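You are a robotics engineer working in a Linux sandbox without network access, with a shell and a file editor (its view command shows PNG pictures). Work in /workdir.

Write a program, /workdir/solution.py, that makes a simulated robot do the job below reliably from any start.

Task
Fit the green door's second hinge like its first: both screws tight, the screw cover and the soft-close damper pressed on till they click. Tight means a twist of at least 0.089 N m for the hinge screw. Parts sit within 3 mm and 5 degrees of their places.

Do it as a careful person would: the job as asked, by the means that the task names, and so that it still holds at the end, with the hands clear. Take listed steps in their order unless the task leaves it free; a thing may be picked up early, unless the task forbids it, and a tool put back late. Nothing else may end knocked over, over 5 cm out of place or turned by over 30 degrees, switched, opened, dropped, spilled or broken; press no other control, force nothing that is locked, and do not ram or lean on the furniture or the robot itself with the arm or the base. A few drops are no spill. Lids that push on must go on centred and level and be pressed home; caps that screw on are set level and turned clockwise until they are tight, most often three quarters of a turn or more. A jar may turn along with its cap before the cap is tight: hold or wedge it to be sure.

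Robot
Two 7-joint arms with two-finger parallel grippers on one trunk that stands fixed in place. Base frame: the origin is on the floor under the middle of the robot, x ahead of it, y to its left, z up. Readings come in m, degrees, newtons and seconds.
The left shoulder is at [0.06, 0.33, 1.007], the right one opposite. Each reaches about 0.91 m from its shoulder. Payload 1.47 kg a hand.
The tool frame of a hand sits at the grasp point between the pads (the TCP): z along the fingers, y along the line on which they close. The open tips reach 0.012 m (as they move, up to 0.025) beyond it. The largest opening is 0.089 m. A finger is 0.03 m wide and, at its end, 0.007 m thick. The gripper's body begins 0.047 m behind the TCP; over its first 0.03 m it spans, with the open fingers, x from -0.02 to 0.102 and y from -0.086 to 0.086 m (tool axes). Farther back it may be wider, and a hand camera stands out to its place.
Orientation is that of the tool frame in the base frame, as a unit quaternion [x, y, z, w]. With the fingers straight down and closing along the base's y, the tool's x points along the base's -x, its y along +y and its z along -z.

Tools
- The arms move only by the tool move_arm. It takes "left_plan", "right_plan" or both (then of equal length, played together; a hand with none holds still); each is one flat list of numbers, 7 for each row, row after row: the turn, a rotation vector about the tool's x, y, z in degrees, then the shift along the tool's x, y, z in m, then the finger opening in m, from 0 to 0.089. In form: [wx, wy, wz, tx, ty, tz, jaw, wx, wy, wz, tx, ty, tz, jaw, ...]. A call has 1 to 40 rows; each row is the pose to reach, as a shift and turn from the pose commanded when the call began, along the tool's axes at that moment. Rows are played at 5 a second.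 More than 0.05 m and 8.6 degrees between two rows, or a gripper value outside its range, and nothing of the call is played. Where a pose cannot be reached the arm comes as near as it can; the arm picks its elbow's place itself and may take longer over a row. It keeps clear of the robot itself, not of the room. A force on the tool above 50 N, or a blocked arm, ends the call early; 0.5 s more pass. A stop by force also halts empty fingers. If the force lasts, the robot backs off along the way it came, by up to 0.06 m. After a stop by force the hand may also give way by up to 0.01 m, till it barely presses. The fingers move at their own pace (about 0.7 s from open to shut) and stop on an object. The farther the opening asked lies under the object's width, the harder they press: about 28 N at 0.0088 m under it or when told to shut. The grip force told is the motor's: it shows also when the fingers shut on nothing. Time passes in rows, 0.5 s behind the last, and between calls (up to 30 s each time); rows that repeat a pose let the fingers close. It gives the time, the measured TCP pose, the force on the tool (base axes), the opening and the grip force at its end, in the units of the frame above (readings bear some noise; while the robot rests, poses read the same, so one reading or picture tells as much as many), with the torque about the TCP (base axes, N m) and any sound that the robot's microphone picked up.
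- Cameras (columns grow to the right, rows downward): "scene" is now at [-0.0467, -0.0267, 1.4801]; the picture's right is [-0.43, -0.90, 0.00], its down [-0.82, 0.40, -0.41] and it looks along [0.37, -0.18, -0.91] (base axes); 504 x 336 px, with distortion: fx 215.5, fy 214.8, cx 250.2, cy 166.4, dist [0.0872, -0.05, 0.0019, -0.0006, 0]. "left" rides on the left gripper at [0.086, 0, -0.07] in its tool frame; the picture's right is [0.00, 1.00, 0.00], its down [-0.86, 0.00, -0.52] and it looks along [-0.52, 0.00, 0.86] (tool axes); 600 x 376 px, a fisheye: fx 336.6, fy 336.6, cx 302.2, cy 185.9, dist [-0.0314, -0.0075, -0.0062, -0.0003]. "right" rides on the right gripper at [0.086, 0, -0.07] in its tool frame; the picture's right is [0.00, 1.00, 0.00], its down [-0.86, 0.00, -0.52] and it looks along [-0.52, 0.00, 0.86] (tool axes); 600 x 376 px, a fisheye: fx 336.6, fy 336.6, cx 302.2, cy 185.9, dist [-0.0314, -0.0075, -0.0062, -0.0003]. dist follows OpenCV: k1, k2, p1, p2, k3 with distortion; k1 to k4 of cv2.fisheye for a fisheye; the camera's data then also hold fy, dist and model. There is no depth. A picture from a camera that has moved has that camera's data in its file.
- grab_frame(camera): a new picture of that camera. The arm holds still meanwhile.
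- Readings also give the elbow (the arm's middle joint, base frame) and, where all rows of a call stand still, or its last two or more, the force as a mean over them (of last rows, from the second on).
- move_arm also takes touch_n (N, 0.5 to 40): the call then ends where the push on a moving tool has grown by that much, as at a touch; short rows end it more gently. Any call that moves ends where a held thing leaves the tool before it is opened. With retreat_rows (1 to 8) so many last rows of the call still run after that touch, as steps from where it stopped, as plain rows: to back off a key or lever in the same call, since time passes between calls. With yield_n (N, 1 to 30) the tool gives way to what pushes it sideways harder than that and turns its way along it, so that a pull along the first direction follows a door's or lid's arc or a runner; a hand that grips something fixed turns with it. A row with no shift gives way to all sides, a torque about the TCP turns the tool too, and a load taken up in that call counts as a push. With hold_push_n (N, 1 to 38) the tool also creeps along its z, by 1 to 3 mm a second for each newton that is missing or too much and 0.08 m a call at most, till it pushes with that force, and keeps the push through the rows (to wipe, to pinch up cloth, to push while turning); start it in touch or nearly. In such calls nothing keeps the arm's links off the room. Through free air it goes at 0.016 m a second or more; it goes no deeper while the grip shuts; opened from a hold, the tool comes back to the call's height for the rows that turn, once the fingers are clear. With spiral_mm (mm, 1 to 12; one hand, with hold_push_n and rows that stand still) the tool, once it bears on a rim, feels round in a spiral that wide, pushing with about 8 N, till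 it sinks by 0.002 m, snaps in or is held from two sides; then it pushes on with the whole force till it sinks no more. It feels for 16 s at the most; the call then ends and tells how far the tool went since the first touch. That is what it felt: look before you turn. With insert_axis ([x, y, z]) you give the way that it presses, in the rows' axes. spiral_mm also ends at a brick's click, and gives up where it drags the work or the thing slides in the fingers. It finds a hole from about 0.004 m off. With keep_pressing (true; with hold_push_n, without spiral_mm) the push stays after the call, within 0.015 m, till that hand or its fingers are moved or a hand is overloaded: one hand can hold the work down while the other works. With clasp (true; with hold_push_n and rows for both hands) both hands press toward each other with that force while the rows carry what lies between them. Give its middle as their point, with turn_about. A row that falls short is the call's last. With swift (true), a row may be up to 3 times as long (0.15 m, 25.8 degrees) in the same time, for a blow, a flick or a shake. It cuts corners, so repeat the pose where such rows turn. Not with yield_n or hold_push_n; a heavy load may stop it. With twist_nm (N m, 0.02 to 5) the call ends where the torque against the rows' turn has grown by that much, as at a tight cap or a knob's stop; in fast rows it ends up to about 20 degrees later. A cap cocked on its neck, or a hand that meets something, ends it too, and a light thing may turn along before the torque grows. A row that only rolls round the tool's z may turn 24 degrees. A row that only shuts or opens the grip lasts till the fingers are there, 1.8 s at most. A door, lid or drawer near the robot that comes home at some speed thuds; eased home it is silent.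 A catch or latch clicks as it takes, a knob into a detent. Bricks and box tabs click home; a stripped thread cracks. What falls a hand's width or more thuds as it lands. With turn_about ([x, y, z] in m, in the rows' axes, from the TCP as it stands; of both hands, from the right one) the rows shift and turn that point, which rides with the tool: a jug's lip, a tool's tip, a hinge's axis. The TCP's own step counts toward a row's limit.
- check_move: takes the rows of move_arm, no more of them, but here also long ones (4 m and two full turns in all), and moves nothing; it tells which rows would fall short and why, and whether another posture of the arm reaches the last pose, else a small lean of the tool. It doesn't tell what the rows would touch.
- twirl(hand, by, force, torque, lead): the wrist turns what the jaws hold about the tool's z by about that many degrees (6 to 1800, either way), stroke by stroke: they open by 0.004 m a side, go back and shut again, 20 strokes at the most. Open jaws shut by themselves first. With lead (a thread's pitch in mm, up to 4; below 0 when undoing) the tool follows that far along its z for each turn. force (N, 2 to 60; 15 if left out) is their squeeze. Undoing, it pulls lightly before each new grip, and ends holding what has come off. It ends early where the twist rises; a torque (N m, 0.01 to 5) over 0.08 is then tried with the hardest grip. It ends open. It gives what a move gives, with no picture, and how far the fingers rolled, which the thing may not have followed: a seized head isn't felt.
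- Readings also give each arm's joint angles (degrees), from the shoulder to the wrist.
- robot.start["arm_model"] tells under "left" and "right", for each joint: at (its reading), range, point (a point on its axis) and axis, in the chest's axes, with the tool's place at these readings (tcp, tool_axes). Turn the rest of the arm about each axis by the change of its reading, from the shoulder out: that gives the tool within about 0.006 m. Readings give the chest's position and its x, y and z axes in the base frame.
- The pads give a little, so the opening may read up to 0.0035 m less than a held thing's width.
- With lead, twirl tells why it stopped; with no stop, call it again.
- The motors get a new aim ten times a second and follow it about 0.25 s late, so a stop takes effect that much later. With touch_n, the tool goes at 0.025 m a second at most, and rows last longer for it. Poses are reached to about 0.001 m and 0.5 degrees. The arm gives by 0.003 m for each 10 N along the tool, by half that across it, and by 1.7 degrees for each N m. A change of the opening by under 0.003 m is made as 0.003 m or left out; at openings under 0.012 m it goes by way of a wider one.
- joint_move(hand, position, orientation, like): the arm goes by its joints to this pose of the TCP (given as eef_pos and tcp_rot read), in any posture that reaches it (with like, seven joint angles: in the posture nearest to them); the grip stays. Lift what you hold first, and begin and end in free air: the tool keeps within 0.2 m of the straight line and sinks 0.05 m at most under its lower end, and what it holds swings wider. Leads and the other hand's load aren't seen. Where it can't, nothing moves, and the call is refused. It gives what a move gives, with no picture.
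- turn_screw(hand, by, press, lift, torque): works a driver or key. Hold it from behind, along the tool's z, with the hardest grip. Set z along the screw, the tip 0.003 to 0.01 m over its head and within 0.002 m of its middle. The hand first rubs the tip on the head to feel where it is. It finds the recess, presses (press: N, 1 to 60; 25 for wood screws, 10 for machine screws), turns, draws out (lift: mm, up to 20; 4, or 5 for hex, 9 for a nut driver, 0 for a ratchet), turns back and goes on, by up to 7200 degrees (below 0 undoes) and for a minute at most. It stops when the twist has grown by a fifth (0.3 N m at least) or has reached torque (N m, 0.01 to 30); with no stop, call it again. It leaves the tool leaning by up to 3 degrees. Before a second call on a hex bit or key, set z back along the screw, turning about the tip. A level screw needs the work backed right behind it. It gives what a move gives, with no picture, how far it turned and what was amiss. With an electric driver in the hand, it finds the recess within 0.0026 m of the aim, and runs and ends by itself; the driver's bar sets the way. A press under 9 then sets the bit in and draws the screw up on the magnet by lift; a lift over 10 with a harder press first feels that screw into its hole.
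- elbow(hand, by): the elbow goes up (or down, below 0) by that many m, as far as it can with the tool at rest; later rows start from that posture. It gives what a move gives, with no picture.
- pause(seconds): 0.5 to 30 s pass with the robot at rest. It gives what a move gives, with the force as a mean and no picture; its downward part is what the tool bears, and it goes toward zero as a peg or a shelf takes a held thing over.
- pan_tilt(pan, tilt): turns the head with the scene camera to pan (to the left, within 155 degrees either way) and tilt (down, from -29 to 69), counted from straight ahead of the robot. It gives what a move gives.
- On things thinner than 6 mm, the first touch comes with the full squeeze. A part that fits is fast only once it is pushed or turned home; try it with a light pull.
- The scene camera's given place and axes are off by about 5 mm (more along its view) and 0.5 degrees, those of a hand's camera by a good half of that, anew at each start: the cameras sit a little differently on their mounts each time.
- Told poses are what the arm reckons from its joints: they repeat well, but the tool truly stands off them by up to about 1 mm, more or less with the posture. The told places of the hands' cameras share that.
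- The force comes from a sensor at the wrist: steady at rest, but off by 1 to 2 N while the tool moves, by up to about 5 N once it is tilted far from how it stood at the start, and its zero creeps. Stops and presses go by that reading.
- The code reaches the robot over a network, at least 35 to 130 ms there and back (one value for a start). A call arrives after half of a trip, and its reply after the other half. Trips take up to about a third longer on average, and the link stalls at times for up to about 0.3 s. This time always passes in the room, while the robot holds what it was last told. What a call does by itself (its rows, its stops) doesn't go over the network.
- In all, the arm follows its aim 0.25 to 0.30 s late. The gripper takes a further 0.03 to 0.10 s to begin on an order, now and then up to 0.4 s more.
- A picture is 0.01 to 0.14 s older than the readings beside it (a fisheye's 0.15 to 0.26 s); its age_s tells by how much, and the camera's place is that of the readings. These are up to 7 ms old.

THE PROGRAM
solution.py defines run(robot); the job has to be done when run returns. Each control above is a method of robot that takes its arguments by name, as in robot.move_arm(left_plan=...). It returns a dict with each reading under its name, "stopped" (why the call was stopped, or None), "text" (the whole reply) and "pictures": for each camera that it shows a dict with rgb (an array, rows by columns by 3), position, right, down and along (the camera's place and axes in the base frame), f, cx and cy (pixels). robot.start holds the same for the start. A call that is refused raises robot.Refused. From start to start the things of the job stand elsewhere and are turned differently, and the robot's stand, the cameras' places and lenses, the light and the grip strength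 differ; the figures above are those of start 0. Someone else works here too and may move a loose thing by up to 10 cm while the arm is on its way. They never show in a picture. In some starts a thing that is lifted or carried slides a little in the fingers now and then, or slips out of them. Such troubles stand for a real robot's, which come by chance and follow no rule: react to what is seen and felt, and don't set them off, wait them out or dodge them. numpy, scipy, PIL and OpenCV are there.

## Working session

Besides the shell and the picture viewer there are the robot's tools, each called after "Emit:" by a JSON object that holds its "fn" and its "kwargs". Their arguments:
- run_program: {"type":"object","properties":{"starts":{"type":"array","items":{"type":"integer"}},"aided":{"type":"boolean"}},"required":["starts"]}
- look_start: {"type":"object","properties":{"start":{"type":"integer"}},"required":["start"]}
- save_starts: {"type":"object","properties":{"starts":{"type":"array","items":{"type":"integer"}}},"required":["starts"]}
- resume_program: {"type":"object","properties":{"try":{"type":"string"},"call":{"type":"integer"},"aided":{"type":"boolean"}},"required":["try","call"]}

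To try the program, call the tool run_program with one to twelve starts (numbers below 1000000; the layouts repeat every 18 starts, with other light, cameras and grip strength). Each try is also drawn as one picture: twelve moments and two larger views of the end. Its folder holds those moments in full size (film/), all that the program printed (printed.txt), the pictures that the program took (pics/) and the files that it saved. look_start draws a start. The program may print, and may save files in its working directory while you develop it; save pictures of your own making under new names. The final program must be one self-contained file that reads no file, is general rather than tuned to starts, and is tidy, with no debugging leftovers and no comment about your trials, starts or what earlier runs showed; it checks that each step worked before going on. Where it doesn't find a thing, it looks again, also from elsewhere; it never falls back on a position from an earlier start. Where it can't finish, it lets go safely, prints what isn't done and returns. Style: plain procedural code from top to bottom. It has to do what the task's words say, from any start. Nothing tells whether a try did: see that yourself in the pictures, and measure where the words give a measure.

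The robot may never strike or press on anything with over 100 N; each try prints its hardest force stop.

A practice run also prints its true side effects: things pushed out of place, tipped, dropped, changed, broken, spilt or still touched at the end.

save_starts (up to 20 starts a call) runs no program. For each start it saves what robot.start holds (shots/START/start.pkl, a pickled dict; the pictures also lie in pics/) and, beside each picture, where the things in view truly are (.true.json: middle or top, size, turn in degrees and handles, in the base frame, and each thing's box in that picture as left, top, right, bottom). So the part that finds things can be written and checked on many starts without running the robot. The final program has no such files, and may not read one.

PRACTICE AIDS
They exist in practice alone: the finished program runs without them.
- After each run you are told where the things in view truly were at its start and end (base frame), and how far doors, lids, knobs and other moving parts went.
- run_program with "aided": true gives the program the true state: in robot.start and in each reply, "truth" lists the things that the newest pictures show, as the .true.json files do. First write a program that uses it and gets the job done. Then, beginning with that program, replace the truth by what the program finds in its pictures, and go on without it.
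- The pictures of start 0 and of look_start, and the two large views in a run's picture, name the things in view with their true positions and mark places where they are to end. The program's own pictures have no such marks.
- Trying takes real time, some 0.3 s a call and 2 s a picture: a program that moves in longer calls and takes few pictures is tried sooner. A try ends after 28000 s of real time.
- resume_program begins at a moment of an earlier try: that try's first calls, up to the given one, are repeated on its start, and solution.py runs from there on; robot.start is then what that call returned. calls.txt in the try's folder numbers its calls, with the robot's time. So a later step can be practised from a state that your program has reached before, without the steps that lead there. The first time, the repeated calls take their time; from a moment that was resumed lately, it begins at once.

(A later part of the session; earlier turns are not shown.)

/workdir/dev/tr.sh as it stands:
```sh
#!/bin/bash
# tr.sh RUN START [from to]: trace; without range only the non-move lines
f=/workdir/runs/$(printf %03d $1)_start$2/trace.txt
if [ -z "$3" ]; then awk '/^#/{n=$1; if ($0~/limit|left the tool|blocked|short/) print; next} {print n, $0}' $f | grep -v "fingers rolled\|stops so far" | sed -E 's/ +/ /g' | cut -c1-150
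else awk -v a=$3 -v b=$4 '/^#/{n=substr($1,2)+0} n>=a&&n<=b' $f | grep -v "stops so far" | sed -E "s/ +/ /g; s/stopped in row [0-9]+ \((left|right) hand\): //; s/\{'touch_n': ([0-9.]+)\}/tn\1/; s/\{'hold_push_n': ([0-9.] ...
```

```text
truly, at the start (base frame, m): loose cup hinge middle [0.366, -0.144, 0.752], turned 63.0 degrees; hinge screw middle [0.336, 0.002, 0.743], turned -111.0 degrees; hinge screw middle [0.273, -0.189, 0.743], turned -140.0 degrees; hinge screw cover middle [0.437, -0.282, 0.745], turned 85.0 degrees; soft-close damper middle [0.309, 0.193, 0.751], turned -53.0 degrees; electric cross screwdriver middle [0.512, -0.252, 0.899], turned -95.0 degrees; way bar (green end pushed in: it drives in; red: o middle [0.507, -0.252, 0.848], slid to 0.005 (shut -0.005, open 0.005); electric cross screwdriver shaft middle [0.513, -0.252, 0.795], turned to 0.0 degrees (shut 0.0, open 360.0); tool block middle [0.513, -0.253, 0.775], turned -95.0 degrees; handover label middle [0.433, 0.335, 0.8], turned -90.0 degrees; hinge leaflet middle [0.707, -0.018, 0.873], turned -91.0 degrees; label feeder middle [0.474, 0.335, 0.77], turned -90.0 degrees; handover box right inner wall middle [0.357, 0.432, 0.741], turned to -0.0 degrees (shut 90.0, open 0.0)
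truly, at the end (base frame, m): loose cup hinge middle [0.388, -0.055, 0.767], turned -90.0 degrees; hinge screw middle [0.424, -0.078, 0.76], turned 131.0 degrees; hinge screw middle [0.424, -0.033, 0.76], turned 160.0 degrees; hinge screw cover middle [0.424, -0.055, 0.769], turned 90.0 degrees; soft-close damper middle [0.38, -0.055, 0.785], turned -90.0 degrees; handover box right front ear middle [0.278, 0.508, 0.741], turned to -0.0 degrees (shut 90.0, open 0.0); handover box front wall middle [0.276, 0.61, 0.741], turned to 0.0 degrees (shut 90.0, open 0.0); handover box right outer wall middle [0.357, 0.497, 0.741], turned to -0.0 degrees (shut 90.0, open 0.0); handover box right wall top middle [0.357, 0.464, 0.741], turned to -0.0 degrees (shut 90.0, open 0.0); handover box right inner wall middle [0.357, 0.432, 0.741], turned to -0.0 degrees (shut 90.0, open 0.0); handover box middle [0.357, 0.61, 0.741], turned -90.0 degrees; handover label middle [0.433, 0.335, 0.8], turned -90.0 degrees; handover box right back ear middle [0.437, 0.507, 0.741], turned to 0.0 degrees (shut 90.0, open 0.0); handover box left front ear middle [0.278, 0.712, 0.741], turned to -0.0 degrees (shut 90.0, open 0.0); handover box back wall middle [0.438, 0.61, 0.741], turned to -0.0 degrees (shut 90.0, open 0.0); electric cross screwdriver middle [0.512, -0.251, 0.899], turned -96.0 degrees
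truly, parts that move: way bar (green end pushed in: it drives in; red: o slides from -5 (shut) to 5 (open) mm: 5 at the start, 5 to 5 on the way, 5 at the end; electric cross screwdriver shaft turns from 0 (shut) to 360 (open) degrees: 0 at the start, -2817.3 to 0 on the way, -2814.7 at the end; handover box right inner wall turns from 90 (shut) to 0 (open) degrees: -0 at the start, -0 to -0 on the way, -0 at the end; handover box right front ear turns from 90 (shut) to 0 (open) degrees: -0 at the start, -0 to -0 on the way, -0 at the end; handover box front wall turns from 90 (shut) to 0 (open) degrees: 0 at the start, 0 to 0 on the way, 0 at the end; handover box right outer wall turns from 90 (shut) to 0 (open) degrees: -0 at the start, -0 to -0 on the way, -0 at the end; handover box right wall top turns from 90 (shut) to 0 (open) degrees: -0 at the start, -0 to -0 on the way, -0 at the end; handover box right back ear turns from 90 (shut) to 0 (open) degrees: 0 at the start, 0 to 0 on the way, 0 at the end
start the second screw: the second screw has slipped in the left hand
Done: the hinge is fitted.
== end at call 243 t 574.7

start 4: the program ran to its end; ended at 644 s after 259 calls; force stops 0; side effects: none; picture: runs/038_start4/film.png
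truly, at the start (base frame, m): loose cup hinge middle [0.289, -0.24, 0.752], turned 145.0 degrees; hinge screw middle [0.358, -0.037, 0.743], turned 112.0 degrees; hinge screw middle [0.319, -0.027, 0.744], turned -3.0 degrees; hinge screw cover middle [0.231, -0.118, 0.745], turned 104.0 degrees; soft-close damper middle [0.32, 0.157, 0.751], turned 51.0 degrees; electric cross screwdriver middle [0.485, -0.224, 0.899], turned -103.0 degrees; way bar (green end pushed in: it drives in; red: o middle [0.48, -0.223, 0.848], slid to 0.005 (shut -0.005, open 0.005); electric cross screwdriver shaft middle [0.486, -0.224, 0.795], turned to 0.0 degrees (shut 0.0, open 360.0); tool block middle [0.486, -0.224, 0.775], turned -103.0 degrees; handover label middle [0.433, 0.335, 0.8], turned -90.0 degrees; label feeder middle [0.474, 0.335, 0.77], turned -90.0 degrees; hinge leaflet middle [0.709, -0.015, 0.873], turned -90.0 degrees
truly, at the end (base frame, m): loose cup hinge middle [0.388, -0.055, 0.767], turned -90.0 degrees; hinge screw middle [0.368, -0.031, 0.743], turned 44.0 degrees; hinge screw middle [0.283, -0.071, 0.744], turned 10.0 degrees; hinge screw cover middle [0.231, -0.118, 0.745], turned 104.0 degrees; soft-close damper middle [0.32, 0.157, 0.751], turned 51.0 degrees; handover box right front ear middle [0.278, 0.508, 0.741], turned to -0.0 degrees (shut 90.0, open 0.0); handover box front wall middle [0.276, 0.61, 0.741], turned to 0.0 degrees (shut 90.0, open 0.0); handover box right outer wall middle [0.357, 0.497, 0.741], turned to -0.0 degrees (shut 90.0, open 0.0); handover box right wall top middle [0.357, 0.464, 0.741], turned to -0.0 degrees (shut 90.0, open 0.0); handover box right inner wall middle [0.357, 0.432, 0.741], turned to -0.0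 degrees (shut 90.0, open 0.0); handover box middle [0.357, 0.61, 0.741], turned -90.0 degrees; handover label middle [0.433, 0.335, 0.8], turned -90.0 degrees; handover box right back ear middle [0.437, 0.507, 0.741], turned to 0.0 degrees (shut 90.0, open 0.0); handover box left front ear middle [0.278, 0.712, 0.741], turned to -0.0 degrees (shut 90.0, open 0.0); handover box back wall middle [0.438, 0.61, 0.741], turned to -0.0 degrees (shut 90.0, open 0.0); electric cross screwdriver middle [0.485, -0.224, 0.899], turned -103.0 degrees
truly, parts that move: way bar (green end pushed in: it drives in; red: o slides from -5 (shut) to 5 (open) mm: 5 at the start, 5 to 5 on the way, 5 at the end; electric cross screwdriver shaft turns from 0 (shut) to 360 (open) degrees: 0 at the start, 0 to 0 on the way, 0 at the end; handover box right front ear turns from 90 (shut) to 0 (open) degrees: -0 at the start, -0 to -0 on the way, -0 at the end; handover box front wall turns from 90 (shut) to 0 (open) degrees: 0 at the start, 0 to 0 on the way, 0 at the end; handover box right outer wall turns from 90 (shut) to 0 (open) degrees: -0 at the start, -0 to -0 on the way, -0 at the end; handover box right wall top turns from 90 (shut) to 0 (open) degrees: -0 at the start, -0 to -0 on the way, -0 at the end; handover box right inner wall turns from 90 (shut) to 0 (open) degrees: -0 at the start, -0 to -0 on the way, -0 at the end; handover box right back ear turns from 90 (shut) to 0 (open) degrees: 0 at the start, 0 to 0 on the way, 0 at the end
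start the first screw: the first screw has slipped in the left hand
start the first screw: there is no room to take the first screw
start the first screw: there is no room to take the first screw
start the first screw: the first screw does not hold still
start the first screw: the first screw does not hold still
Not done: start the first screw; start the second screw; tighten the first screw; tighten the second screw; put the driver back; press the cover on; press the damper on; look the hinge over
== end at call 259 t 644.1

start 5: the program ran to its end; ended at 631 s after 255 calls; force stops 0; side effects: none; picture: runs/038_start5/film.png
truly, at the start (base frame, m): loose cup hinge middle [0.303, -0.267, 0.752], turned 162.0 degrees; hinge screw middle [0.239, 0.169, 0.743], turned 148.0 degrees; hinge screw middle [0.319, -0.014, 0.743], turned -162.0 degrees; hinge screw cover middle [0.272, 0.161, 0.745], turned -168.0 degrees; soft-close damper middle [0.263, -0.032, 0.751], turned 106.0 degrees; electric cross screwdriver middle [0.501, -0.256, 0.899], turned -91.0 degrees; way bar (green end pushed in: it drives in; red: o middle [0.496, -0.256, 0.848], slid to 0.005 (shut -0.005, open 0.005); electric cross screwdriver shaft middle [0.502, -0.256, 0.795], turned to 0.0 degrees (shut 0.0, open 360.0); tool block middle [0.502, -0.256, 0.775], turned -91.0 degrees; handover label middle [0.433, 0.335, 0.8], turned -90.0 degrees; hinge leaflet middle [0.707, -0.02, 0.873], turned -90.0 degrees; label feeder middle [0.474, 0.335, 0.77], turned -90.0 degrees; handover box right inner wall middle [0.357, 0.432, 0.741], turned to -0.0 degrees (shut 90.0, open 0.0)
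truly, at the end (base frame, m): loose cup hinge middle [0.388, -0.055, 0.767], turned -90.0 degrees; hinge screw cover middle [0.424, -0.055, 0.769], turned 91.0 degrees; soft-close damper middle [0.38, -0.055, 0.785], turned -90.0 degrees; handover box right front ear middle [0.278, 0.508, 0.741], turned to -0.0 degrees (shut 90.0, open 0.0); handover box front wall middle [0.276, 0.61, 0.741], turned to 0.0 degrees (shut 90.0, open 0.0); handover box right outer wall middle [0.357, 0.497, 0.741], turned to -0.0 degrees (shut 90.0, open 0.0); handover box right wall top middle [0.357, 0.464, 0.741], turned to -0.0 degrees (shut 90.0, open 0.0); handover box right inner wall middle [0.357, 0.432, 0.741], turned to -0.0 degrees (shut 90.0, open 0.0); handover box middle [0.357, 0.61, 0.741], turned -90.0 degrees; handover label middle [0.433, 0.335, 0.8], turned -90.0 degrees; handover box right back ear middle [0.437, 0.507, 0.741], turned to 0.0 degrees (shut 90.0, open 0.0); handover box left front ear middle [0.278, 0.712, 0.741], turned to -0.0 degrees (shut 90.0, open 0.0); electric cross screwdriver middle [0.501, -0.254, 0.899], turned -92.0 degrees; handover box back wall middle [0.438, 0.61, 0.741], turned to -0.0 degrees (shut 90.0, open 0.0); handover box left outer wall middle [0.357, 0.723, 0.741], turned to -0.0 degrees (shut 90.0, open 0.0); way bar (green end pushed in: it drives in; red: o middle [0.496, -0.255, 0.848], slid to 0.005 (shut -0.005, open 0.005)
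truly, parts that move: way bar (green end pushed in: it drives in; red: o slides from -5 (shut) to 5 (open) mm: 5 at the start, 5 to 5 on the way, 5 at the end; electric cross screwdriver shaft turns from 0 (shut) to 360 (open) degrees: 0 at the start, -2812.7 to 0 on the way, -2810.4 at the end; handover box right inner wall turns from 90 (shut) to 0 (open) degrees: -0 at the start, -0 to -0 on the way, -0 at the end; handover box right front ear turns from 90 (shut) to 0 (open) degrees: -0 at the start, -0 to -0 on the way, -0 at the end; handover box front wall turns from 90 (shut) to 0 (open) degrees: 0 at the start, 0 to 0 on the way, 0 at the end; handover box right outer wall turns from 90 (shut) to 0 (open) degrees: -0 at the start, -0 to -0 on the way, -0 at the end; handover box right wall top turns from 90 (shut) to 0 (open) degrees: -0 at the start, -0 to -0 on the way, -0 at the end; handover box right back ear turns from 90 (shut) to 0 (open) degrees: 0 at the start, 0 to 0 on the way, 0 at the end
start the first screw: the first screw has slipped in the left hand
Done: the hinge is fitted.
== end at call 255 t 630.6

start 6: the program ran to its end; ended at 623 s after 259 calls; force stops 0; side effects: none; picture: runs/038_start6/film.png
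truly, at the start (base frame, m): loose cup hinge middle [0.298, 0.009, 0.752], turned 114.0 degrees; hinge screw middle [0.247, -0.176, 0.743], turned 164.0 degrees; hinge screw middle [0.373, -0.15, 0.743], turned 120.0 degrees; hinge screw cover middle [0.331, -0.138, 0.745], turned -79.0 degrees; soft-close damper middle [0.299, 0.165, 0.751], turned 159.0 degrees; electric cross screwdriver middle [0.544, -0.22, 0.899], turned -81.0 degrees; way bar (green end pushed in: it drives in; red: o middle [0.539, -0.221, 0.848], slid to 0.005 (shut -0.005, open 0.005); electric cross screwdriver shaft middle [0.545, -0.22, 0.795], turned to 0.0 degrees (shut 0.0, open 360.0); tool block middle [0.545, -0.22, 0.775], turned -81.0 degrees; handover label middle [0.433, 0.335, 0.8], turned -90.0 degrees; label feeder middle [0.474, 0.335, 0.77], turned -90.0 degrees; hinge leaflet middle [0.705, 0.034, 0.873], turned -91.0 degrees
truly, at the end (base frame, m): loose cup hinge middle [0.388, -0.055, 0.767], turned -90.0 degrees; hinge screw cover middle [0.424, -0.055, 0.769], turned -90.0 degrees; soft-close damper middle [0.38, -0.055, 0.785], turned -90.0 degrees; handover box right front ear middle [0.278, 0.508, 0.741], turned to -0.0 degrees (shut 90.0, open 0.0); handover box front wall middle [0.276, 0.61, 0.741], turned to 0.0 degrees (shut 90.0, open 0.0); handover box right outer wall middle [0.357, 0.497, 0.741], turned to -0.0 degrees (shut 90.0, open 0.0); handover box right wall top middle [0.357, 0.464, 0.741], turned to -0.0 degrees (shut 90.0, open 0.0); handover box right inner wall middle [0.357, 0.432, 0.741], turned to -0.0 degrees (shut 90.0, open 0.0); handover box middle [0.357, 0.61, 0.741], turned -90.0 degrees; handover label middle [0.433,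 0.335, 0.8], turned -90.0 degrees; handover box right back ear middle [0.437, 0.507, 0.741], turned to 0.0 degrees (shut 90.0, open 0.0); handover box left front ear middle [0.278, 0.712, 0.741], turned to -0.0 degrees (shut 90.0, open 0.0); handover box back wall middle [0.438, 0.61, 0.741], turned to -0.0 degrees (shut 90.0, open 0.0); handover box left outer wall middle [0.357, 0.723, 0.741], turned to -0.0 degrees (shut 90.0, open 0.0); handover box left wall top middle [0.357, 0.756, 0.741], turned to -0.0 degrees (shut 90.0, open 0.0); label feeder middle [0.474, 0.335, 0.77], turned -90.0 degrees
truly, parts that move: way bar (green end pushed in: it drives in; red: o slides from -5 (shut) to 5 (open) mm: 5 at the start, 5 to 5 on the way, 5 at the end; electric cross screwdriver shaft turns from 0 (shut) to 360 (open) degrees: 0 at the start, -2849.9 to 0 on the way, -2847.7 at the end; handover box right front ear turns from 90 (shut) to 0 (open) degrees: -0 at the start, -0 to -0 on the way, -0 at the end; handover box front wall turns from 90 (shut) to 0 (open) degrees: 0 at the start, 0 to 0 on the way, 0 at the end; handover box right outer wall turns from 90 (shut) to 0 (open) degrees: -0 at the start, -0 to -0 on the way, -0 at the end; handover box right wall top turns from 90 (shut) to 0 (open) degrees: -0 at the start, -0 to -0 on the way, -0 at the end; handover box right inner wall turns from 90 (shut) to 0 (open) degrees: -0 at the start, -0 to -0 on the way, -0 at the end; handover box right back ear turns from 90 (shut) to 0 (open) degrees: 0 at the start, 0 to 0 on the way, 0 at the end
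start the second screw: the second screw has slipped in the left hand
start the second screw: the fingers did not get the second screw
Done: the hinge is fitted.
== end at call 259 t 623.3

start 7: the program ran to its end; ended at 320 s after 154 calls; force stops 0; side effects: dh screw0 is still touched; picture: runs/038_start7/film.png
truly, at the start (base frame, m): loose cup hinge middle [0.347, -0.121, 0.752], turned 171.0 degrees; hinge screw middle [0.293, -0.227, 0.743], turned -138.0 degrees; hinge screw middle [0.235, -0.194, 0.743], turned 170.0 degrees; hinge screw cover middle [0.312, -0.026, 0.745], turned 7.0 degrees; soft-close damper middle [0.306, 0.21, 0.751], turned -168.0 degrees; electric cross screwdriver middle [0.536, -0.245, 0.899], turned -100.0 degrees; way bar (green end pushed in: it drives in; red: o middle [0.531, -0.244, 0.848], slid to 0.005 (shut -0.005, open 0.005); electric cross screwdriver shaft middle [0.537, -0.245, 0.795], turned to 0.0 degrees (shut 0.0, open 360.0); handover label middle [0.433, 0.335, 0.8], turned -90.0 degrees; tool block middle [0.537, -0.245, 0.775], turned -100.0 degrees; label feeder middle [0.474, 0.335, 0.77], turned -90.0 degrees; hinge leaflet middle [0.71, -0.012, 0.873], turned -89.0 degrees; handover box right inner wall middle [0.357, 0.432, 0.741], turned to -0.0 degrees (shut 90.0, open 0.0)
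truly, at the end (base frame, m): loose cup hinge middle [0.387, -0.055, 0.766], turned -90.0 degrees; hinge screw middle [0.335, 0.005, 0.901], turned 6.0 degrees; hinge screw middle [0.424, -0.078, 0.767], turned 77.0 degrees; hinge screw cover middle [0.312, -0.026, 0.745], turned 7.0 degrees; soft-close damper middle [0.306, 0.21, 0.751], turned -168.0 degrees; handover label middle [0.433, 0.335, 0.8], turned -90.0 degrees; label feeder middle [0.474, 0.335, 0.77], turned -90.0 degrees; handover box right inner wall middle [0.357, 0.432, 0.741], turned to -0.0 degrees (shut 90.0, open 0.0); handover box right wall top middle [0.357, 0.464, 0.741], turned to -0.0 degrees (shut 90.0, open 0.0); electric cross screwdriver middle [0.536, -0.245, 0.899], turned -100.0 degrees; way bar (green end pushed in: it drives in; red: o middle [0.531, -0.244, 0.848], slid to 0.005 (shut -0.005, open 0.005); handover box right outer wall middle [0.357, 0.497, 0.741], turned to -0.0 degrees (shut 90.0, open 0.0); handover box right back ear middle [0.437, 0.507, 0.741], turned to 0.0 degrees (shut 90.0, open 0.0); electric cross screwdriver shaft middle [0.537, -0.245, 0.795], turned to 0.0 degrees (shut 0.0, open 360.0); handover box right front ear middle [0.278, 0.508, 0.741], turned to -0.0 degrees (shut 90.0, open 0.0); tool block middle [0.537, -0.245, 0.775], turned -100.0 degrees
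truly, parts that move: way bar (green end pushed in: it drives in; red: o slides from -5 (shut) to 5 (open) mm: 5 at the start, 5 to 5 on the way, 5 at the end; electric cross screwdriver shaft turns from 0 (shut) to 360 (open) degrees: 0 at the start, 0 to 0 on the way, 0 at the end; handover box right inner wall turns from 90 (shut) to 0 (open) degrees: -0 at the start, -0 to -0 on the way, -0 at the end; handover box right front ear turns from 90 (shut) to 0 (open) degrees: -0 at the start, -0 to -0 on the way, -0 at the end; handover box front wall turns from 90 (shut) to 0 (open) degrees: 0 at the start, 0 to 0 on the way, 0 at the end; handover box right outer wall turns from 90 (shut) to 0 (open) degrees: -0 at the start, -0 to -0 on the way, -0 at the end; handover box right wall top turns from 90 (shut) to 0 (open) degrees: -0 at the start, -0 to -0 on the way, -0 at the end; handover box right back ear turns from 90 (shut) to 0 (open) degrees: 0 at the start, 0 to 0 on the way, 0 at the end
start the second screw: the left hand did not get there: out of reach
start the second screw: the left hand did not get there: out of reach
start the second screw: the left hand did not get there: out of reach
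start the second screw: the left hand did not get there: out of reach
start the second screw: the left hand did not get there: out of reach
take the hands away: the left hand did not get there: out of reach
take the hands away: the left hand did not get there: out of reach
take the hands away: the left hand did not get there: out of reach
take the hands away: the left hand did not get there: out of reach
take the hands away: the left hand did not get there: out of reach
Not done: start the second screw; tighten the first screw; tighten the second screw; put the driver back; press the cover on; press the damper on; look the hinge over; take the hands away
== end at call 154 t 320.2

start 8: the program ran to its end; ended at 287 s after 137 calls; force stops 0; side effects: dh screw0 is still touched; picture: runs/038_start8/film.png
truly, at the start (base frame, m): loose cup hinge middle [0.314, -0.354, 0.752], turned 172.0 degrees; hinge screw middle [0.33, -0.124, 0.743], turned 151.0 degrees; hinge screw middle [0.355, -0.052, 0.743], turned -152.0 degrees; hinge screw cover middle [0.392, -0.206, 0.745], turned -37.0 degrees; soft-close damper middle [0.361, 0.066, 0.751], turned -172.0 degrees; electric cross screwdriver middle [0.495, -0.331, 0.899], turned -113.0 degrees; way bar (green end pushed in: it drives in; red: o middle [0.49, -0.33, 0.848], slid to 0.005 (shut -0.005, open 0.005); electric cross screwdriver shaft middle [0.495, -0.332, 0.795], turned to 0.0 degrees (shut 0.0, open 360.0); tool block middle [0.496, -0.332, 0.775], turned -113.0 degrees; handover label middle [0.483, 0.235, 0.8], turned -90.0 degrees; label feeder middle [0.524, 0.235, 0.77], turned -90.0 degrees; handover box right inner wall middle [0.407, 0.332, 0.741], turned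 to -0.0 degrees (shut 90.0, open 0.0)
truly, at the end (base frame, m): loose cup hinge middle [0.438, -0.155, 0.767], turned -90.0 degrees; hinge screw middle [0.336, 0.006, 0.903], turned 60.0 degrees; hinge screw middle [0.474, -0.178, 0.767], turned 117.0 degrees; hinge screw cover middle [0.392, -0.206, 0.745], turned -37.0 degrees; soft-close damper middle [0.361, 0.066, 0.751], turned -172.0 degrees; handover label middle [0.483, 0.235, 0.8], turned -90.0 degrees; handover box right inner wall middle [0.407, 0.332, 0.741], turned to -0.0 degrees (shut 90.0, open 0.0); label feeder middle [0.524, 0.235, 0.77], turned -90.0 degrees; handover box right wall top middle [0.407, 0.364, 0.741], turned to -0.0 degrees (shut 90.0, open 0.0); handover box right outer wall middle [0.407, 0.397, 0.741], turned to -0.0 degrees (shut 90.0, open 0.0); handover box right front ear middle [0.328, 0.408, 0.741], turned to -0.0 degrees (shut 90.0, open 0.0); handover box middle [0.407, 0.51, 0.741], turned -90.0 degrees; handover box front wall middle [0.326, 0.51, 0.741], turned to 0.0 degrees (shut 90.0, open 0.0); handover box back wall middle [0.488, 0.51, 0.741], turned to -0.0 degrees (shut 90.0, open 0.0); electric cross screwdriver middle [0.495, -0.331, 0.899], turned -113.0 degrees; way bar (green end pushed in: it drives in; red: o middle [0.49, -0.33, 0.848], slid to 0.005 (shut -0.005, open 0.005)
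truly, parts that move: way bar (green end pushed in: it drives in; red: o slides from -5 (shut) to 5 (open) mm: 5 at the start, 5 to 5 on the way, 5 at the end; electric cross screwdriver shaft turns from 0 (shut) to 360 (open) degrees: 0 at the start, 0 to 0 on the way, 0 at the end; handover box right inner wall turns from 90 (shut) to 0 (open) degrees: -0 at the start, -0 to -0 on the way, -0 at the end; handover box front wall turns from 90 (shut) to 0 (open) degrees: 0 at the start, 0 to 0 on the way, 0 at the end; handover box left front ear turns from 90 (shut) to 0 (open) degrees: -0 at the start, -0 to -0 on the way, -0 at the end; handover box right front ear turns from 90 (shut) to 0 (open) degrees: -0 at the start, -0 to -0 on the way, -0 at the end; handover box left outer wall turns from 90 (shut) to 0 (open) degrees: -0 at the start, -0 to -0 on the way, -0 at the end; handover box right outer wall turns from 90 (shut) to 0 (open) degrees: -0 at the start, -0 to -0 on the way, -0 at the end
start the second screw: the left hand did not get there: out of reach
start the second screw: the left hand did not get there: out of reach
start the second screw: the left hand did not get there: out of reach
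start the second screw: the left hand did not get there: out of reach
start the second screw: the left hand did not get there: out of reach
take the hands away: the left hand did not get there: out of reach
take the hands away: the left hand did not get there: out of reach
take the hands away: the left hand did not get there: out of reach
take the hands away: the left hand did not get there: out of reach
take the hands away: the left hand did not get there: out of reach
Not done: start the second screw; tighten the first screw; tighten the second screw; put the driver back; press the cover on; press the damper on; look the hinge over; take the hands away
== end at call 137 t 286.5

start 9: the program ran to its end; ended at 296 s after 104 calls; force stops 0; side effects: none; picture: runs/038_start9/film.png
truly, at the start (base frame, m): loose cup hinge middle [0.359, -0.069, 0.752], turned -92.0 degrees; hinge screw middle [0.381, 0.021, 0.743], turned 129.0 degrees; hinge screw middle [0.403, -0.179, 0.743], turned -163.0 degrees; hinge screw cover middle [0.42, 0.225, 0.745], turned 74.0 degrees; soft-close damper middle [0.348, -0.263, 0.751], turned -39.0 degrees; electric cross screwdriver middle [0.493, -0.276, 0.899], turned -91.0 degrees; way bar (green end pushed in: it drives in; red: o middle [0.488, -0.276, 0.848], slid to 0.005 (shut -0.005, open 0.005); handover label middle [0.483, 0.285, 0.8], turned -90.0 degrees; label feeder middle [0.524, 0.285, 0.77], turned -90.0 degrees; electric cross screwdriver shaft middle [0.494, -0.276, 0.795], turned to 0.0 degrees (shut 0.0, open 360.0); tool block middle [0.494, -0.276, 0.775], turned -91.0 degrees; handover box right inner wall middle [0.407, 0.382, 0.741], turned to -0.0 degrees (shut 90.0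, open 0.0); handover box right wall top middle [0.407, 0.414, 0.741], turned to -0.0 degrees (shut 90.0, open 0.0); hinge leaflet middle [0.759, -0.065, 0.873], turned -90.0 degrees; handover box right outer wall middle [0.407, 0.447, 0.741], turned to -0.0 degrees (shut 90.0, open 0.0); handover box right back ear middle [0.487, 0.457, 0.741], turned to 0.0 degrees (shut 90.0, open 0.0)
truly, at the end (base frame, m): loose cup hinge middle [0.359, -0.069, 0.752], turned -92.0 degrees; hinge screw middle [0.381, 0.021, 0.743], turned 129.0 degrees; hinge screw middle [0.403, -0.179, 0.743], turned -163.0 degrees; hinge screw cover middle [0.42, 0.225, 0.745], turned 74.0 degrees; soft-close damper middle [0.348, -0.263, 0.751], turned -39.0 degrees; handover box front wall middle [0.326, 0.56, 0.741], turned to 0.0 degrees (shut 90.0, open 0.0); handover box right front ear middle [0.328, 0.458, 0.741], turned to -0.0 degrees (shut 90.0, open 0.0); handover box left front ear middle [0.328, 0.662, 0.741], turned to -0.0 degrees (shut 90.0, open 0.0); handover box middle [0.407, 0.56, 0.741], turned -90.0 degrees; electric cross screwdriver middle [0.493, -0.276, 0.899], turned -91.0 degrees; handover box right outer wall middle [0.407, 0.447, 0.741], turned to -0.0 degrees (shut 90.0, open 0.0); handover box right wall top middle [0.407, 0.414, 0.741], turned to -0.0 degrees (shut 90.0, open 0.0); handover box right inner wall middle [0.407, 0.382, 0.741], turned to -0.0 degrees (shut 90.0, open 0.0); handover box left outer wall middle [0.407, 0.673, 0.741], turned to -0.0 degrees (shut 90.0, open 0.0); way bar (green end pushed in: it drives in; red: o middle [0.488, -0.276, 0.848], slid to 0.005 (shut -0.005, open 0.005); handover box back wall middle [0.488, 0.56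, 0.741], turned to -0.0 degrees (shut 90.0, open 0.0)
truly, parts that move: way bar (green end pushed in: it drives in; red: o slides from -5 (shut) to 5 (open) mm: 5 at the start, 5 to 5 on the way, 5 at the end; electric cross screwdriver shaft turns from 0 (shut) to 360 (open) degrees: 0 at the start, 0 to 0 on the way, 0 at the end; handover box right inner wall turns from 90 (shut) to 0 (open) degrees: -0 at the start, -0 to -0 on the way, -0 at the end; handover box right wall top turns from 90 (shut) to 0 (open) degrees: -0 at the start, -0 to -0 on the way, -0 at the end; handover box right outer wall turns from 90 (shut) to 0 (open) degrees: -0 at the start, -0 to -0 on the way, -0 at the end; handover box right back ear turns from 90 (shut) to 0 (open) degrees: 0 at the start, 0 to 0 on the way, 0 at the end; handover box front wall turns from 90 (shut) to 0 (open) degrees: 0 at the start, 0 to 0 on the way, 0 at the end; handover box right front ear turns from 90 (shut) to 0 (open) degrees: -0 at the start, -0 to -0 on the way, -0 at the end
seat the hinge: the right hand did not get there: stopped in row 10 (right hand): the arm was blocked (upper arm on something outside); the commanded pose is now the measured one
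seat the hinge: the right hand did not get there: stopped in row 10 (right hand): the arm was blocked (upper arm on something outside); the commanded pose is now the measured one
seat the hinge: the right hand did not get there: stopped in row 10 (right hand): the arm was blocked (upper arm on something outside); the commanded pose is now the measured one
seat the hinge: the right hand did not get there: stopped in row 10 (right hand): the arm was blocked (upper arm on something outside); the commanded pose is now the measured one
seat the hinge: the right hand did not get there: stopped in row 10 (right hand): the arm was blocked (upper arm on something outside); the commanded pose is now the measured one
Not done: seat the hinge; start the first screw; start the second screw; tighten the first screw; tighten the second screw; put the driver back; press the cover on; press the damper on; look the hinge over
== end at call 104 t 296.2

start 10: the program ran to its end; ended at 522 s after 228 calls; force stops 0; side effects: none; picture: runs/038_start10/film.png
truly, at the start (base frame, m): loose cup hinge middle [0.389, -0.245, 0.762], turned -69.0 degrees; hinge screw middle [0.254, -0.003, 0.743], turned -122.0 degrees; hinge screw middle [0.318, 0.108, 0.743], turned 80.0 degrees; hinge screw cover middle [0.329, 0.013, 0.745], turned -113.0 degrees; soft-close damper middle [0.319, 0.166, 0.751], turned -50.0 degrees; electric cross screwdriver middle [0.505, -0.26, 0.899], turned -92.0 degrees; handover label middle [0.433, 0.335, 0.8], turned -90.0 degrees; label feeder middle [0.474, 0.335, 0.77], turned -90.0 degrees; way bar (green end pushed in: it drives in; red: o middle [0.5, -0.26, 0.848], slid to 0.005 (shut -0.005, open 0.005); electric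 cross screwdriver shaft middle [0.505, -0.26, 0.795], turned to 0.0 degrees (shut 0.0, open 360.0); tool block middle [0.506, -0.26, 0.775], turned -92.0 degrees; handover box right inner wall middle [0.357, 0.432, 0.741], turned to -0.0 degrees (shut 90.0, open 0.0); hinge leaflet middle [0.709, -0.015, 0.873], turned -90.0 degrees; handover box right wall top middle [0.357, 0.464, 0.741], turned to -0.0 degrees (shut 90.0, open 0.0); handover box right outer wall middle [0.357, 0.497, 0.741], turned to -0.0 degrees (shut 90.0, open 0.0); handover box right back ear middle [0.437, 0.507, 0.741], turned to 0.0 degrees (shut 90.0, open 0.0)
truly, at the end (base frame, m): loose cup hinge middle [0.388, -0.055, 0.767], turned -91.0 degrees; hinge screw middle [0.424, -0.078, 0.76], turned 136.0 degrees; hinge screw middle [0.424, -0.033, 0.76], turned 154.0 degrees; hinge screw cover middle [0.424, -0.056, 0.769], turned -91.0 degrees; soft-close damper middle [0.38, -0.054, 0.785], turned -91.0 degrees; handover box right front ear middle [0.278, 0.508, 0.741], turned to -0.0 degrees (shut 90.0, open 0.0); handover box front wall middle [0.276, 0.61, 0.741], turned to 0.0 degrees (shut 90.0, open 0.0); handover box right outer wall middle [0.357, 0.497, 0.741], turned to -0.0 degrees (shut 90.0, open 0.0); handover box right wall top middle [0.357, 0.464, 0.741], turned to -0.0 degrees (shut 90.0, open 0.0); handover box right inner wall middle [0.357, 0.432, 0.741], turned to -0.0 degrees (shut 90.0, open 0.0); handover box middle [0.357, 0.61, 0.741], turned -90.0 degrees; handover label middle [0.433, 0.335, 0.8], turned -90.0 degrees; handover box right back ear middle [0.437, 0.507, 0.741], turned to 0.0 degrees (shut 90.0, open 0.0); handover box left front ear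 middle [0.278, 0.712, 0.741], turned to -0.0 degrees (shut 90.0, open 0.0); electric cross screwdriver middle [0.504, -0.259, 0.899], turned -92.0 degrees; handover box back wall middle [0.438, 0.61, 0.741], turned to -0.0 degrees (shut 90.0, open 0.0)
truly, parts that move: way bar (green end pushed in: it drives in; red: o slides from -5 (shut) to 5 (open) mm: 5 at the start, 5 to 5 on the way, 5 at the end; electric cross screwdriver shaft turns from 0 (shut) to 360 (open) degrees: 0 at the start, -2822.3 to 0 on the way, -2820 at the end; handover box right inner wall turns from 90 (shut) to 0 (open) degrees: -0 at the start, -0 to -0 on the way, -0 at the end; handover box right wall top turns from 90 (shut) to 0 (open) degrees: -0 at the start, -0 to -0 on the way, -0 at the end; handover box right outer wall turns from 90 (shut) to 0 (open) degrees: -0 at the start, -0 to -0 on the way, -0 at the end; handover box right back ear turns from 90 (shut) to 0 (open) degrees: 0 at the start, 0 to 0 on the way, 0 at the end; handover box right front ear turns from 90 (shut) to 0 (open) degrees: -0 at the start, -0 to -0 on the way, -0 at the end; handover box front wall turns from 90 (shut) to 0 (open) degrees: 0 at the start, 0 to 0 on the way, 0 at the end
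Done: the hinge is fitted.
== end at call 228 t 522.2

start 11: the program ran to its end; ended at 210 s after 112 calls; force stops 0; side effects: dh screw0 is still touched; picture: runs/038_start11/film.png
truly, at the start (base frame, m): loose cup hinge middle [0.265, -0.125, 0.756], turned 18.0 degrees; hinge screw middle [0.279, -0.227, 0.743], turned 165.0 degrees; hinge screw middle [0.298, -0.28, 0.743], turned -120.0 degrees; hinge screw cover middle [0.328, -0.01, 0.745], turned 94.0 degrees; soft-close damper middle [0.37, 0.239, 0.751], turned 0.0 degrees; electric cross screwdriver middle [0.483, -0.252, 0.899], turned -82.0 degrees; way bar (green end pushed in: it drives in; red: o middle [0.479, -0.253, 0.848], slid to 0.005 (shut -0.005, open 0.005); electric cross screwdriver shaft middle [0.484, -0.252, 0.795], turned to 0.0 degrees (shut 0.0, open 360.0); tool block middle [0.484, -0.252, 0.775], turned -82.0 degrees; handover label middle [0.433, 0.335, 0.8], turned -90.0 degrees; hinge leaflet middle [0.705, -0.005, 0.873], turned -91.0 degrees; label feeder middle [0.474, 0.335, 0.77], turned -90.0 degrees
truly, at the end (base frame, m): loose cup hinge middle [0.388, -0.055, 0.767], turned -90.0 degrees; hinge screw middle [0.335, 0.006, 0.902], turned 62.0 degrees; hinge screw middle [0.298, -0.28, 0.743], turned -120.0 degrees; hinge screw cover middle [0.324, 0.014, 0.745], turned -180.0 degrees; soft-close damper middle [0.37, 0.239, 0.751], turned 0.0 degrees; handover label middle [0.433, 0.335, 0.8], turned -90.0 degrees; label feeder middle [0.474, 0.335, 0.77], turned -90.0 degrees; handover box right inner wall middle [0.357, 0.432, 0.741], turned to -0.0 degrees (shut 90.0, open 0.0); electric cross screwdriver middle [0.483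, -0.252, 0.899], turned -82.0 degrees; handover box right wall top middle [0.357, 0.464, 0.741], turned to -0.0 degrees (shut 90.0, open 0.0); way bar (green end pushed in: it drives in; red: o middle [0.479, -0.253, 0.848], slid to 0.005 (shut -0.005, open 0.005); electric cross screwdriver shaft middle [0.484, -0.252, 0.795], turned to 0.0 degrees (shut 0.0, open 360.0); handover box right outer wall middle [0.357, 0.497, 0.741], turned to -0.0 degrees (shut 90.0, open 0.0); tool block middle [0.484, -0.252, 0.775], turned -82.0 degrees; handover box right back ear middle [0.437, 0.507, 0.741], turned to 0.0 degrees (shut 90.0, open 0.0); handover box right front ear middle [0.278, 0.508, 0.741], turned to -0.0 degrees (shut 90.0, open 0.0)
truly, parts that move: way bar (green end pushed in: it drives in; red: o slides from -5 (shut) to 5 (open) mm: 5 at the start, 5 to 5 on the way, 5 at the end; electric cross screwdriver shaft turns from 0 (shut) to 360 (open) degrees: 0 at the start, 0 to 0 on the way, 0 at the end; handover box right front ear turns from 90 (shut) to 0 (open) degrees: -0 at the start, -0 to -0 on the way, -0 at the end; handover box front wall turns from 90 (shut) to 0 (open) degrees: 0 at the start, 0 to 0 on the way, 0 at the end; handover box right outer wall turns from 90 (shut) to 0 (open) degrees: -0 at the start, -0 to -0 on the way, -0 at the end; handover box right wall top turns from 90 (shut) to 0 (open) degrees: -0 at the start, -0 to -0 on the way, -0 at the end; handover box right inner wall turns from 90 (shut) to 0 (open) degrees: -0 at the start, -0 to -0 on the way, -0 at the end; handover box right back ear turns from 90 (shut) to 0 (open) degrees: 0 at the start, 0 to 0 on the way, 0 at the end
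start the first screw: the left hand did not get there: out of reach
start the first screw: the left hand did not get there: out of reach
start the first screw: the left hand did not get there: out of reach
start the first screw: the left hand did not get there: out of reach
start the first screw: the left hand did not get there: out of reach
take the hands away: the left hand did not get there: out of reach
take the hands away: the left hand did not get there: out of reach
take the hands away: the left hand did not get there: out of reach
take the hands away: the left hand did not get there: out of reach
take the hands away: the left hand did not get there: out of reach
Not done: start the first screw; start the second screw; tighten the first screw; tighten the second screw; put the driver back; press the cover on; press the damper on; look the hinge over; take the hands away
== end at call 112 t 209.7
```

```bash
cd /workdir; dev/tr.sh 38 11 78 96; echo; dev/tr.sh 38 7 128 139; echo;  dev/tr.sh 38 8 110 122
```

```text
#78 t174 r p[334.7 5.2 929.2] f-100 tilt0.1 F[0.1 0.5 0. ] T[-0.07 0. 0.01] jaw12.9 g0 
#79 pic 21 right 
offered 0.53 [ 0.01 -0.45 1.14 0.02 -0.02 -0. ]
#80 t175 r p[334.9 6.6 916.3] f-100 tilt0.1 F[ 0.1 0.2 -0.1] T[-0.03 0. 0.01] jaw12.9 g0 
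#81 t177 r tn1.5 p[335.1 6.7 909. ] f-100 tilt0.1 F[-0.2 -0.3 -0.4] T[ 0.04 -0.06 0. ] jaw12.9 g0 
#82 t179 r p[335.4 6.7 909.6] f-100 tilt0.1 F[ 0.7 -0.2 0.1] T[ 0. -0.05 0.02] jaw8.9 g28 
#83 t180 l p[339.3 30.1 869.9] f-100 tilt77.4 F[ 1.6 -3.2 2. ] T[ 0.4 0.02 -0.28] jaw20.0 g0 
#84 t181 r p[334.8 6.5 928.8] f-100 tilt0.1 F[ 0.2 0.1 -0.3] T[-0.02 0.02 0. ] jaw8.9 g28 
#85 t183 l p[365.6 185.9 905.4] f-100 tilt77.4 F[ 1.9 -3.3 2.2] T[ 0.42 0.03 -0.34] jaw20.0 g0 
 {'left hand out of reach, approached as far as the arm can': 'row 5 (row 5: joint 1, 6 at its end (1 is at the shoulder); short by 0.008 m and 0.0 degrees)'}
#86 t183 l p[366.6 186.7 905.4] f-100 tilt76.9 F[ 1.9 -3. 2.1] T[ 0.39 0.04 -0.32] jaw20.0 g0 
 {'left hand out of reach, approached as far as the arm can': 'row 1 (row 1: joint 1, 6 at its end (1 is at the shoulder); short by 0.006 m and 0.0 degrees)'}
start the first screw: the left hand did not get there: out of reach
#87 t185 pause r {'seconds': 1.0} p[334.8 6.4 928.6] f-100 tilt0.1 F[ 0.3 0.2 -0.2] T[-0.04 0.03 0. ] jaw8.9 g28 
#88 t186 l p[366.6 188.8 905.4] f-100 tilt76.9 F[ 2. -2.9 2.1] T[ 0.4 0.05 -0.35] jaw20.0 g0 
 {'left hand out of reach, approached as far as the arm can': 'row 1 (row 1: joint 1, 6 at its end (1 is at the shoulder); short by 0.032 m and 0.0 degrees)'}
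#89 t186 l p[366.6 190.7 906.3] f-100 tilt76.3 F[ 1.9 -3.1 2.3] T[ 0.44 0.04 -0.34] jaw20.0 g0 
 {'left hand out of reach, approached as far as the arm can': 'row 1 (row 1: joint 1, 6 at its end (1 is at the shoulder); short by 0.032 m and 0.0 degrees)'}
start the first screw: the left hand did not get there: out of reach
#90 t188 pause r {'seconds': 1.0} p[334.8 6.5 928.6] f-100 tilt0.1 F[ 0.1 0.1 -0.3] T[-0.02 0.01 0. ] jaw8.9 g28 
#91 t189 l p[366.8 193. 906.6] f-100 tilt76.3 F[ 2.2 -3.1 1.8] T[ 0.36 0.05 -0.36] jaw20.0 g0 
 {'left hand out of reach, approached as far as the arm can': 'row 1 (row 1: joint 1, 6 at its end (1 is at the shoulder); short by 0.032 m and 0.0 degrees)'}
#92 t190 l p[366.6 193.9 907.5] f-99 tilt75.8 F[ 1.8 -3.4 1.9] T[ 0.38 0.04 -0.31] jaw20.0 g0 
 {'left hand out of reach, approached as far as the arm can': 'row 1 (row 1: joint 1, 6 at its end (1 is at the shoulder); short by 0.032 m and 0.0 degrees)'}
start the first screw: the left hand did not get there: out of reach
#93 t191 pause r {'seconds': 1.0} p[334.8 6.5 928.6] f-100 tilt0.1 F[ 0.2 0.1 -0.2] T[-0.02 0.01 0. ] jaw8.9 g28 
#94 t192 l p[366.8 196.1 907.6] f-99 tilt75.8 F[ 1.7 -3.2 2. ] T[ 0.4 0.03 -0.29] jaw20.0 g0 
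 {'left hand out of reach, approached as far as the arm can': 'row 1 (row 1: joint 1, 6 at its end (1 is at the shoulder); short by 0.032 m and 0.0 degrees)'}
#95 t193 l p[366.9 198.1 908.8] f-99 tilt75.3 F[ 1.6 -3.1 1.8] T[ 0.39 0.04 -0.28] jaw20.0 g0 
 {'left hand out of reach, approached as far as the arm can': 'row 1 (row 1: joint 1, 6 at its end (1 is at the shoulder); short by 0.032 m and 0.0 degrees)'}
start the first screw: the left hand did not get there: out of reach
#96 t194 pause r {'seconds': 1.0} p[334.8 6.5 928.6] f-100 tilt0.1 F[ 0.1 0.1 -0.3] T[-0.02 0.01 0. ] jaw8.9 g28 

#128 t294 l p[368.8 186. 906.6] f-100 tilt77.1 F[-1.4 0.8 0.5] T[ 0.07 -0.05 0.21] jaw20.0 g0 
 {'left hand out of reach, approached as far as the arm can': 'row 1 (row 1: joint 1, 6 at its end (1 is at the shoulder); short by 0.006 m and 0.0 degrees)'}
start the second screw: the left hand did not get there: out of reach
#129 t295 pause r {'seconds': 1.0} p[333.4 4.1 929.3] f-100 tilt0.0 F[ 0. -0.7 -0.4] T[0.12 0. 0.01] jaw8.8 g28 
#130 t296 l p[368.8 187.9 907.6] f-100 tilt76.7 F[-1.4 0.6 0.1] T[ 0.02 -0.03 0.21] jaw20.0 g0 
 {'left hand out of reach, approached as far as the arm can': 'row 1 (row 1: joint 1, 6 at its end (1 is at the shoulder); short by 0.032 m and 0.0 degrees)'}
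#131 t297 l p[369.3 189.1 907.7] f-100 tilt76.7 F[-1.4 0.5 -0.1] T[ 0. -0.03 0.2 ] jaw20.0 g0 
 {'left hand out of reach, approached as far as the arm can': 'row 1 (row 1: joint 1, 6 at its end (1 is at the shoulder); short by 0.032 m and 0.0 degrees)'}
start the second screw: the left hand did not get there: out of reach
#132 t298 pause r {'seconds': 1.0} p[333.4 4.1 929.2] f-100 tilt0.0 F[-0.1 -0.6 -0.6] T[ 0.11 -0.01 0. ] jaw8.8 g28 
#133 t299 l p[368.1 191.1 908.8] f-100 tilt76.2 F[-1.4 0.8 0.3] T[ 0.03 -0.04 0.22] jaw20.0 g0 
 {'left hand out of reach, approached as far as the arm can': 'row 1 (row 1: joint 1, 6 at its end (1 is at the shoulder); short by 0.032 m and 0.0 degrees)'}
#134 t300 l p[368.7 193.5 908.8] f-100 tilt76.2 F[-1.5 0.6 0.2] T[ 0.03 -0.05 0.23] jaw20.0 g0 
 {'left hand out of reach, approached as far as the arm can': 'row 1 (row 1: joint 1, 6 at its end (1 is at the shoulder); short by 0.032 m and 0.0 degrees)'}
start the second screw: the left hand did not get there: out of reach
#135 t302 pause r {'seconds': 1.0} p[333.4 4.1 929.2] f-100 tilt0.0 F[ 0. -0.6 -0.5] T[ 0.11 -0.01 0.01] jaw8.8 g27 
#136 t302 l p[368.8 194.5 910. ] f-100 tilt75.8 F[-1.2 0.6 0.2] T[ 0.03 -0.04 0.19] jaw20.0 g0 
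 {'left hand out of reach, approached as far as the arm can': 'row 1 (row 1: joint 1, 6 at its end (1 is at the shoulder); short by 0.032 m and 0.0 degrees)'}
#137 t303 l p[369.1 196.6 910. ] f-100 tilt75.8 F[-1.2 0.6 0.2] T[ 0.03 -0.05 0.18] jaw20.0 g0 
 {'left hand out of reach, approached as far as the arm can': 'row 1 (row 1: joint 1, 6 at its end (1 is at the shoulder); short by 0.032 m and 0.0 degrees)'}
start the second screw: the left hand did not get there: out of reach
#138 t305 pause r {'seconds': 1.0} p[333.3 4.1 929.2] f-100 tilt0.0 F[ 0.2 -0.8 -0.5] T[0.14 0.01 0.01] jaw8.8 g28 
#139 t305 l p[368.6 197.9 910.6] f-99 tilt75.2 F[-1.2 0.8 0.1] T[ 0.03 -0.04 0.19] jaw20.0 g0 
 {'left hand out of reach, approached as far as the arm can': 'row 1 (row 1: joint 1, 6 at its end (1 is at the shoulder); short by 0.032 m and 0.0 degrees)'}

#110 t259 l p[367.9 185.2 906. ] f-100 tilt77.0 F[-0.4 -0.4 0.3] T[-0.01 -0.04 0.11] jaw20.0 g0 
 {'left hand out of reach, approached as far as the arm can': 'row 5 (row 5: joint 1, 6 at its end (1 is at the shoulder); short by 0.008 m and 0.0 degrees)'}
#111 t260 l p[367.7 186.5 905.7] f-100 tilt77.0 F[-0.3 -0.3 -0.3] T[-0.09 -0.03 0.1 ] jaw20.0 g0 
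 {'left hand out of reach, approached as far as the arm can': 'row 1 (row 1: joint 1, 6 at its end (1 is at the shoulder); short by 0.008 m and 1.0 degrees)'}
start the second screw: the left hand did not get there: out of reach
#112 t261 pause r {'seconds': 1.0} p[335.4 5.2 930.2] f-100 tilt0.1 F[0.4 0. 0.3] T[ 0. 0.05 -0.01] jaw8.8 g28 
#113 t262 l p[367.7 187.7 905.8] f-100 tilt77.0 F[-0.1 -0.1 -0.3] T[-0.08 -0.03 0.08] jaw20.0 g0 
 {'left hand out of reach, approached as far as the arm can': 'row 1 (row 1: joint 1, 6 at its end (1 is at the shoulder); short by 0.032 m and 0.0 degrees)'}
#114 t263 l p[367.8 189.3 906.7] f-100 tilt76.5 F[-0.1 0. -0.2] T[-0.08 -0.04 0.08] jaw20.0 g0 
 {'left hand out of reach, approached as far as the arm can': 'row 1 (row 1: joint 1, 6 at its end (1 is at the shoulder); short by 0.032 m and 0.0 degrees)'}
start the second screw: the left hand did not get there: out of reach
#115 t264 pause r {'seconds': 1.0} p[335.4 5.2 930.2] f-100 tilt0.1 F[0.5 0.1 0.3] T[-0.02 0.07 -0.01] jaw8.8 g28 
#116 t265 l p[367.4 191.5 906.9] f-100 tilt76.5 F[-0.4 -0.4 0. ] T[-0.03 -0.04 0.1 ] jaw20.0 g0 
 {'left hand out of reach, approached as far as the arm can': 'row 1 (row 1: joint 1, 6 at its end (1 is at the shoulder); short by 0.032 m and 0.0 degrees)'}
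#117 t266 l p[367.3 193.3 907.9] f-100 tilt76.0 F[-0.2 0. -0.4] T[-0.09 -0.03 0.09] jaw20.0 g0 
 {'left hand out of reach, approached as far as the arm can': 'row 1 (row 1: joint 1, 6 at its end (1 is at the shoulder); short by 0.032 m and 0.0 degrees)'}
start the second screw: the left hand did not get there: out of reach
#118 t268 pause r {'seconds': 1.0} p[335.4 5.2 930.2] f-100 tilt0.1 F[0.3 0.2 0.4] T[-0.03 0.05 -0.01] jaw8.8 g28 
#119 t268 l p[367.9 194.7 909. ] f-100 tilt76.0 F[-0.7 -0.2 -0.3] T[-0.08 -0.05 0.15] jaw20.0 g0 
 {'left hand out of reach, approached as far as the arm can': 'row 1 (row 1: joint 1, 6 at its end (1 is at the shoulder); short by 0.032 m and 0.0 degrees)'}
#120 t269 l p[368.3 196.4 909.1] f-100 tilt75.5 F[-0.4 -0.4 -0.1] T[-0.05 -0.04 0.12] jaw20.0 g0 
 {'left hand out of reach, approached as far as the arm can': 'row 1 (row 1: joint 1, 6 at its end (1 is at the shoulder); short by 0.032 m and 0.0 degrees)'}
start the second screw: the left hand did not get there: out of reach
#121 t271 pause r {'seconds': 1.0} p[335.4 5.3 930.2] f-100 tilt0.1 F[0.4 0.2 0.5] T[-0.03 0.06 -0.01] jaw8.8 g28 
#122 t272 l p[367.6 198.7 910.1] f-99 tilt75.5 F[-0.2 -0.2 -0.3] T[-0.07 -0.04 0.09] jaw20.0 g0 
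 {'left hand out of reach, approached as far as the arm can': 'row 1 (row 1: joint 1, 6 at its end (1 is at the shoulder); short by 0.032 m and 0.0 degrees)'}
```

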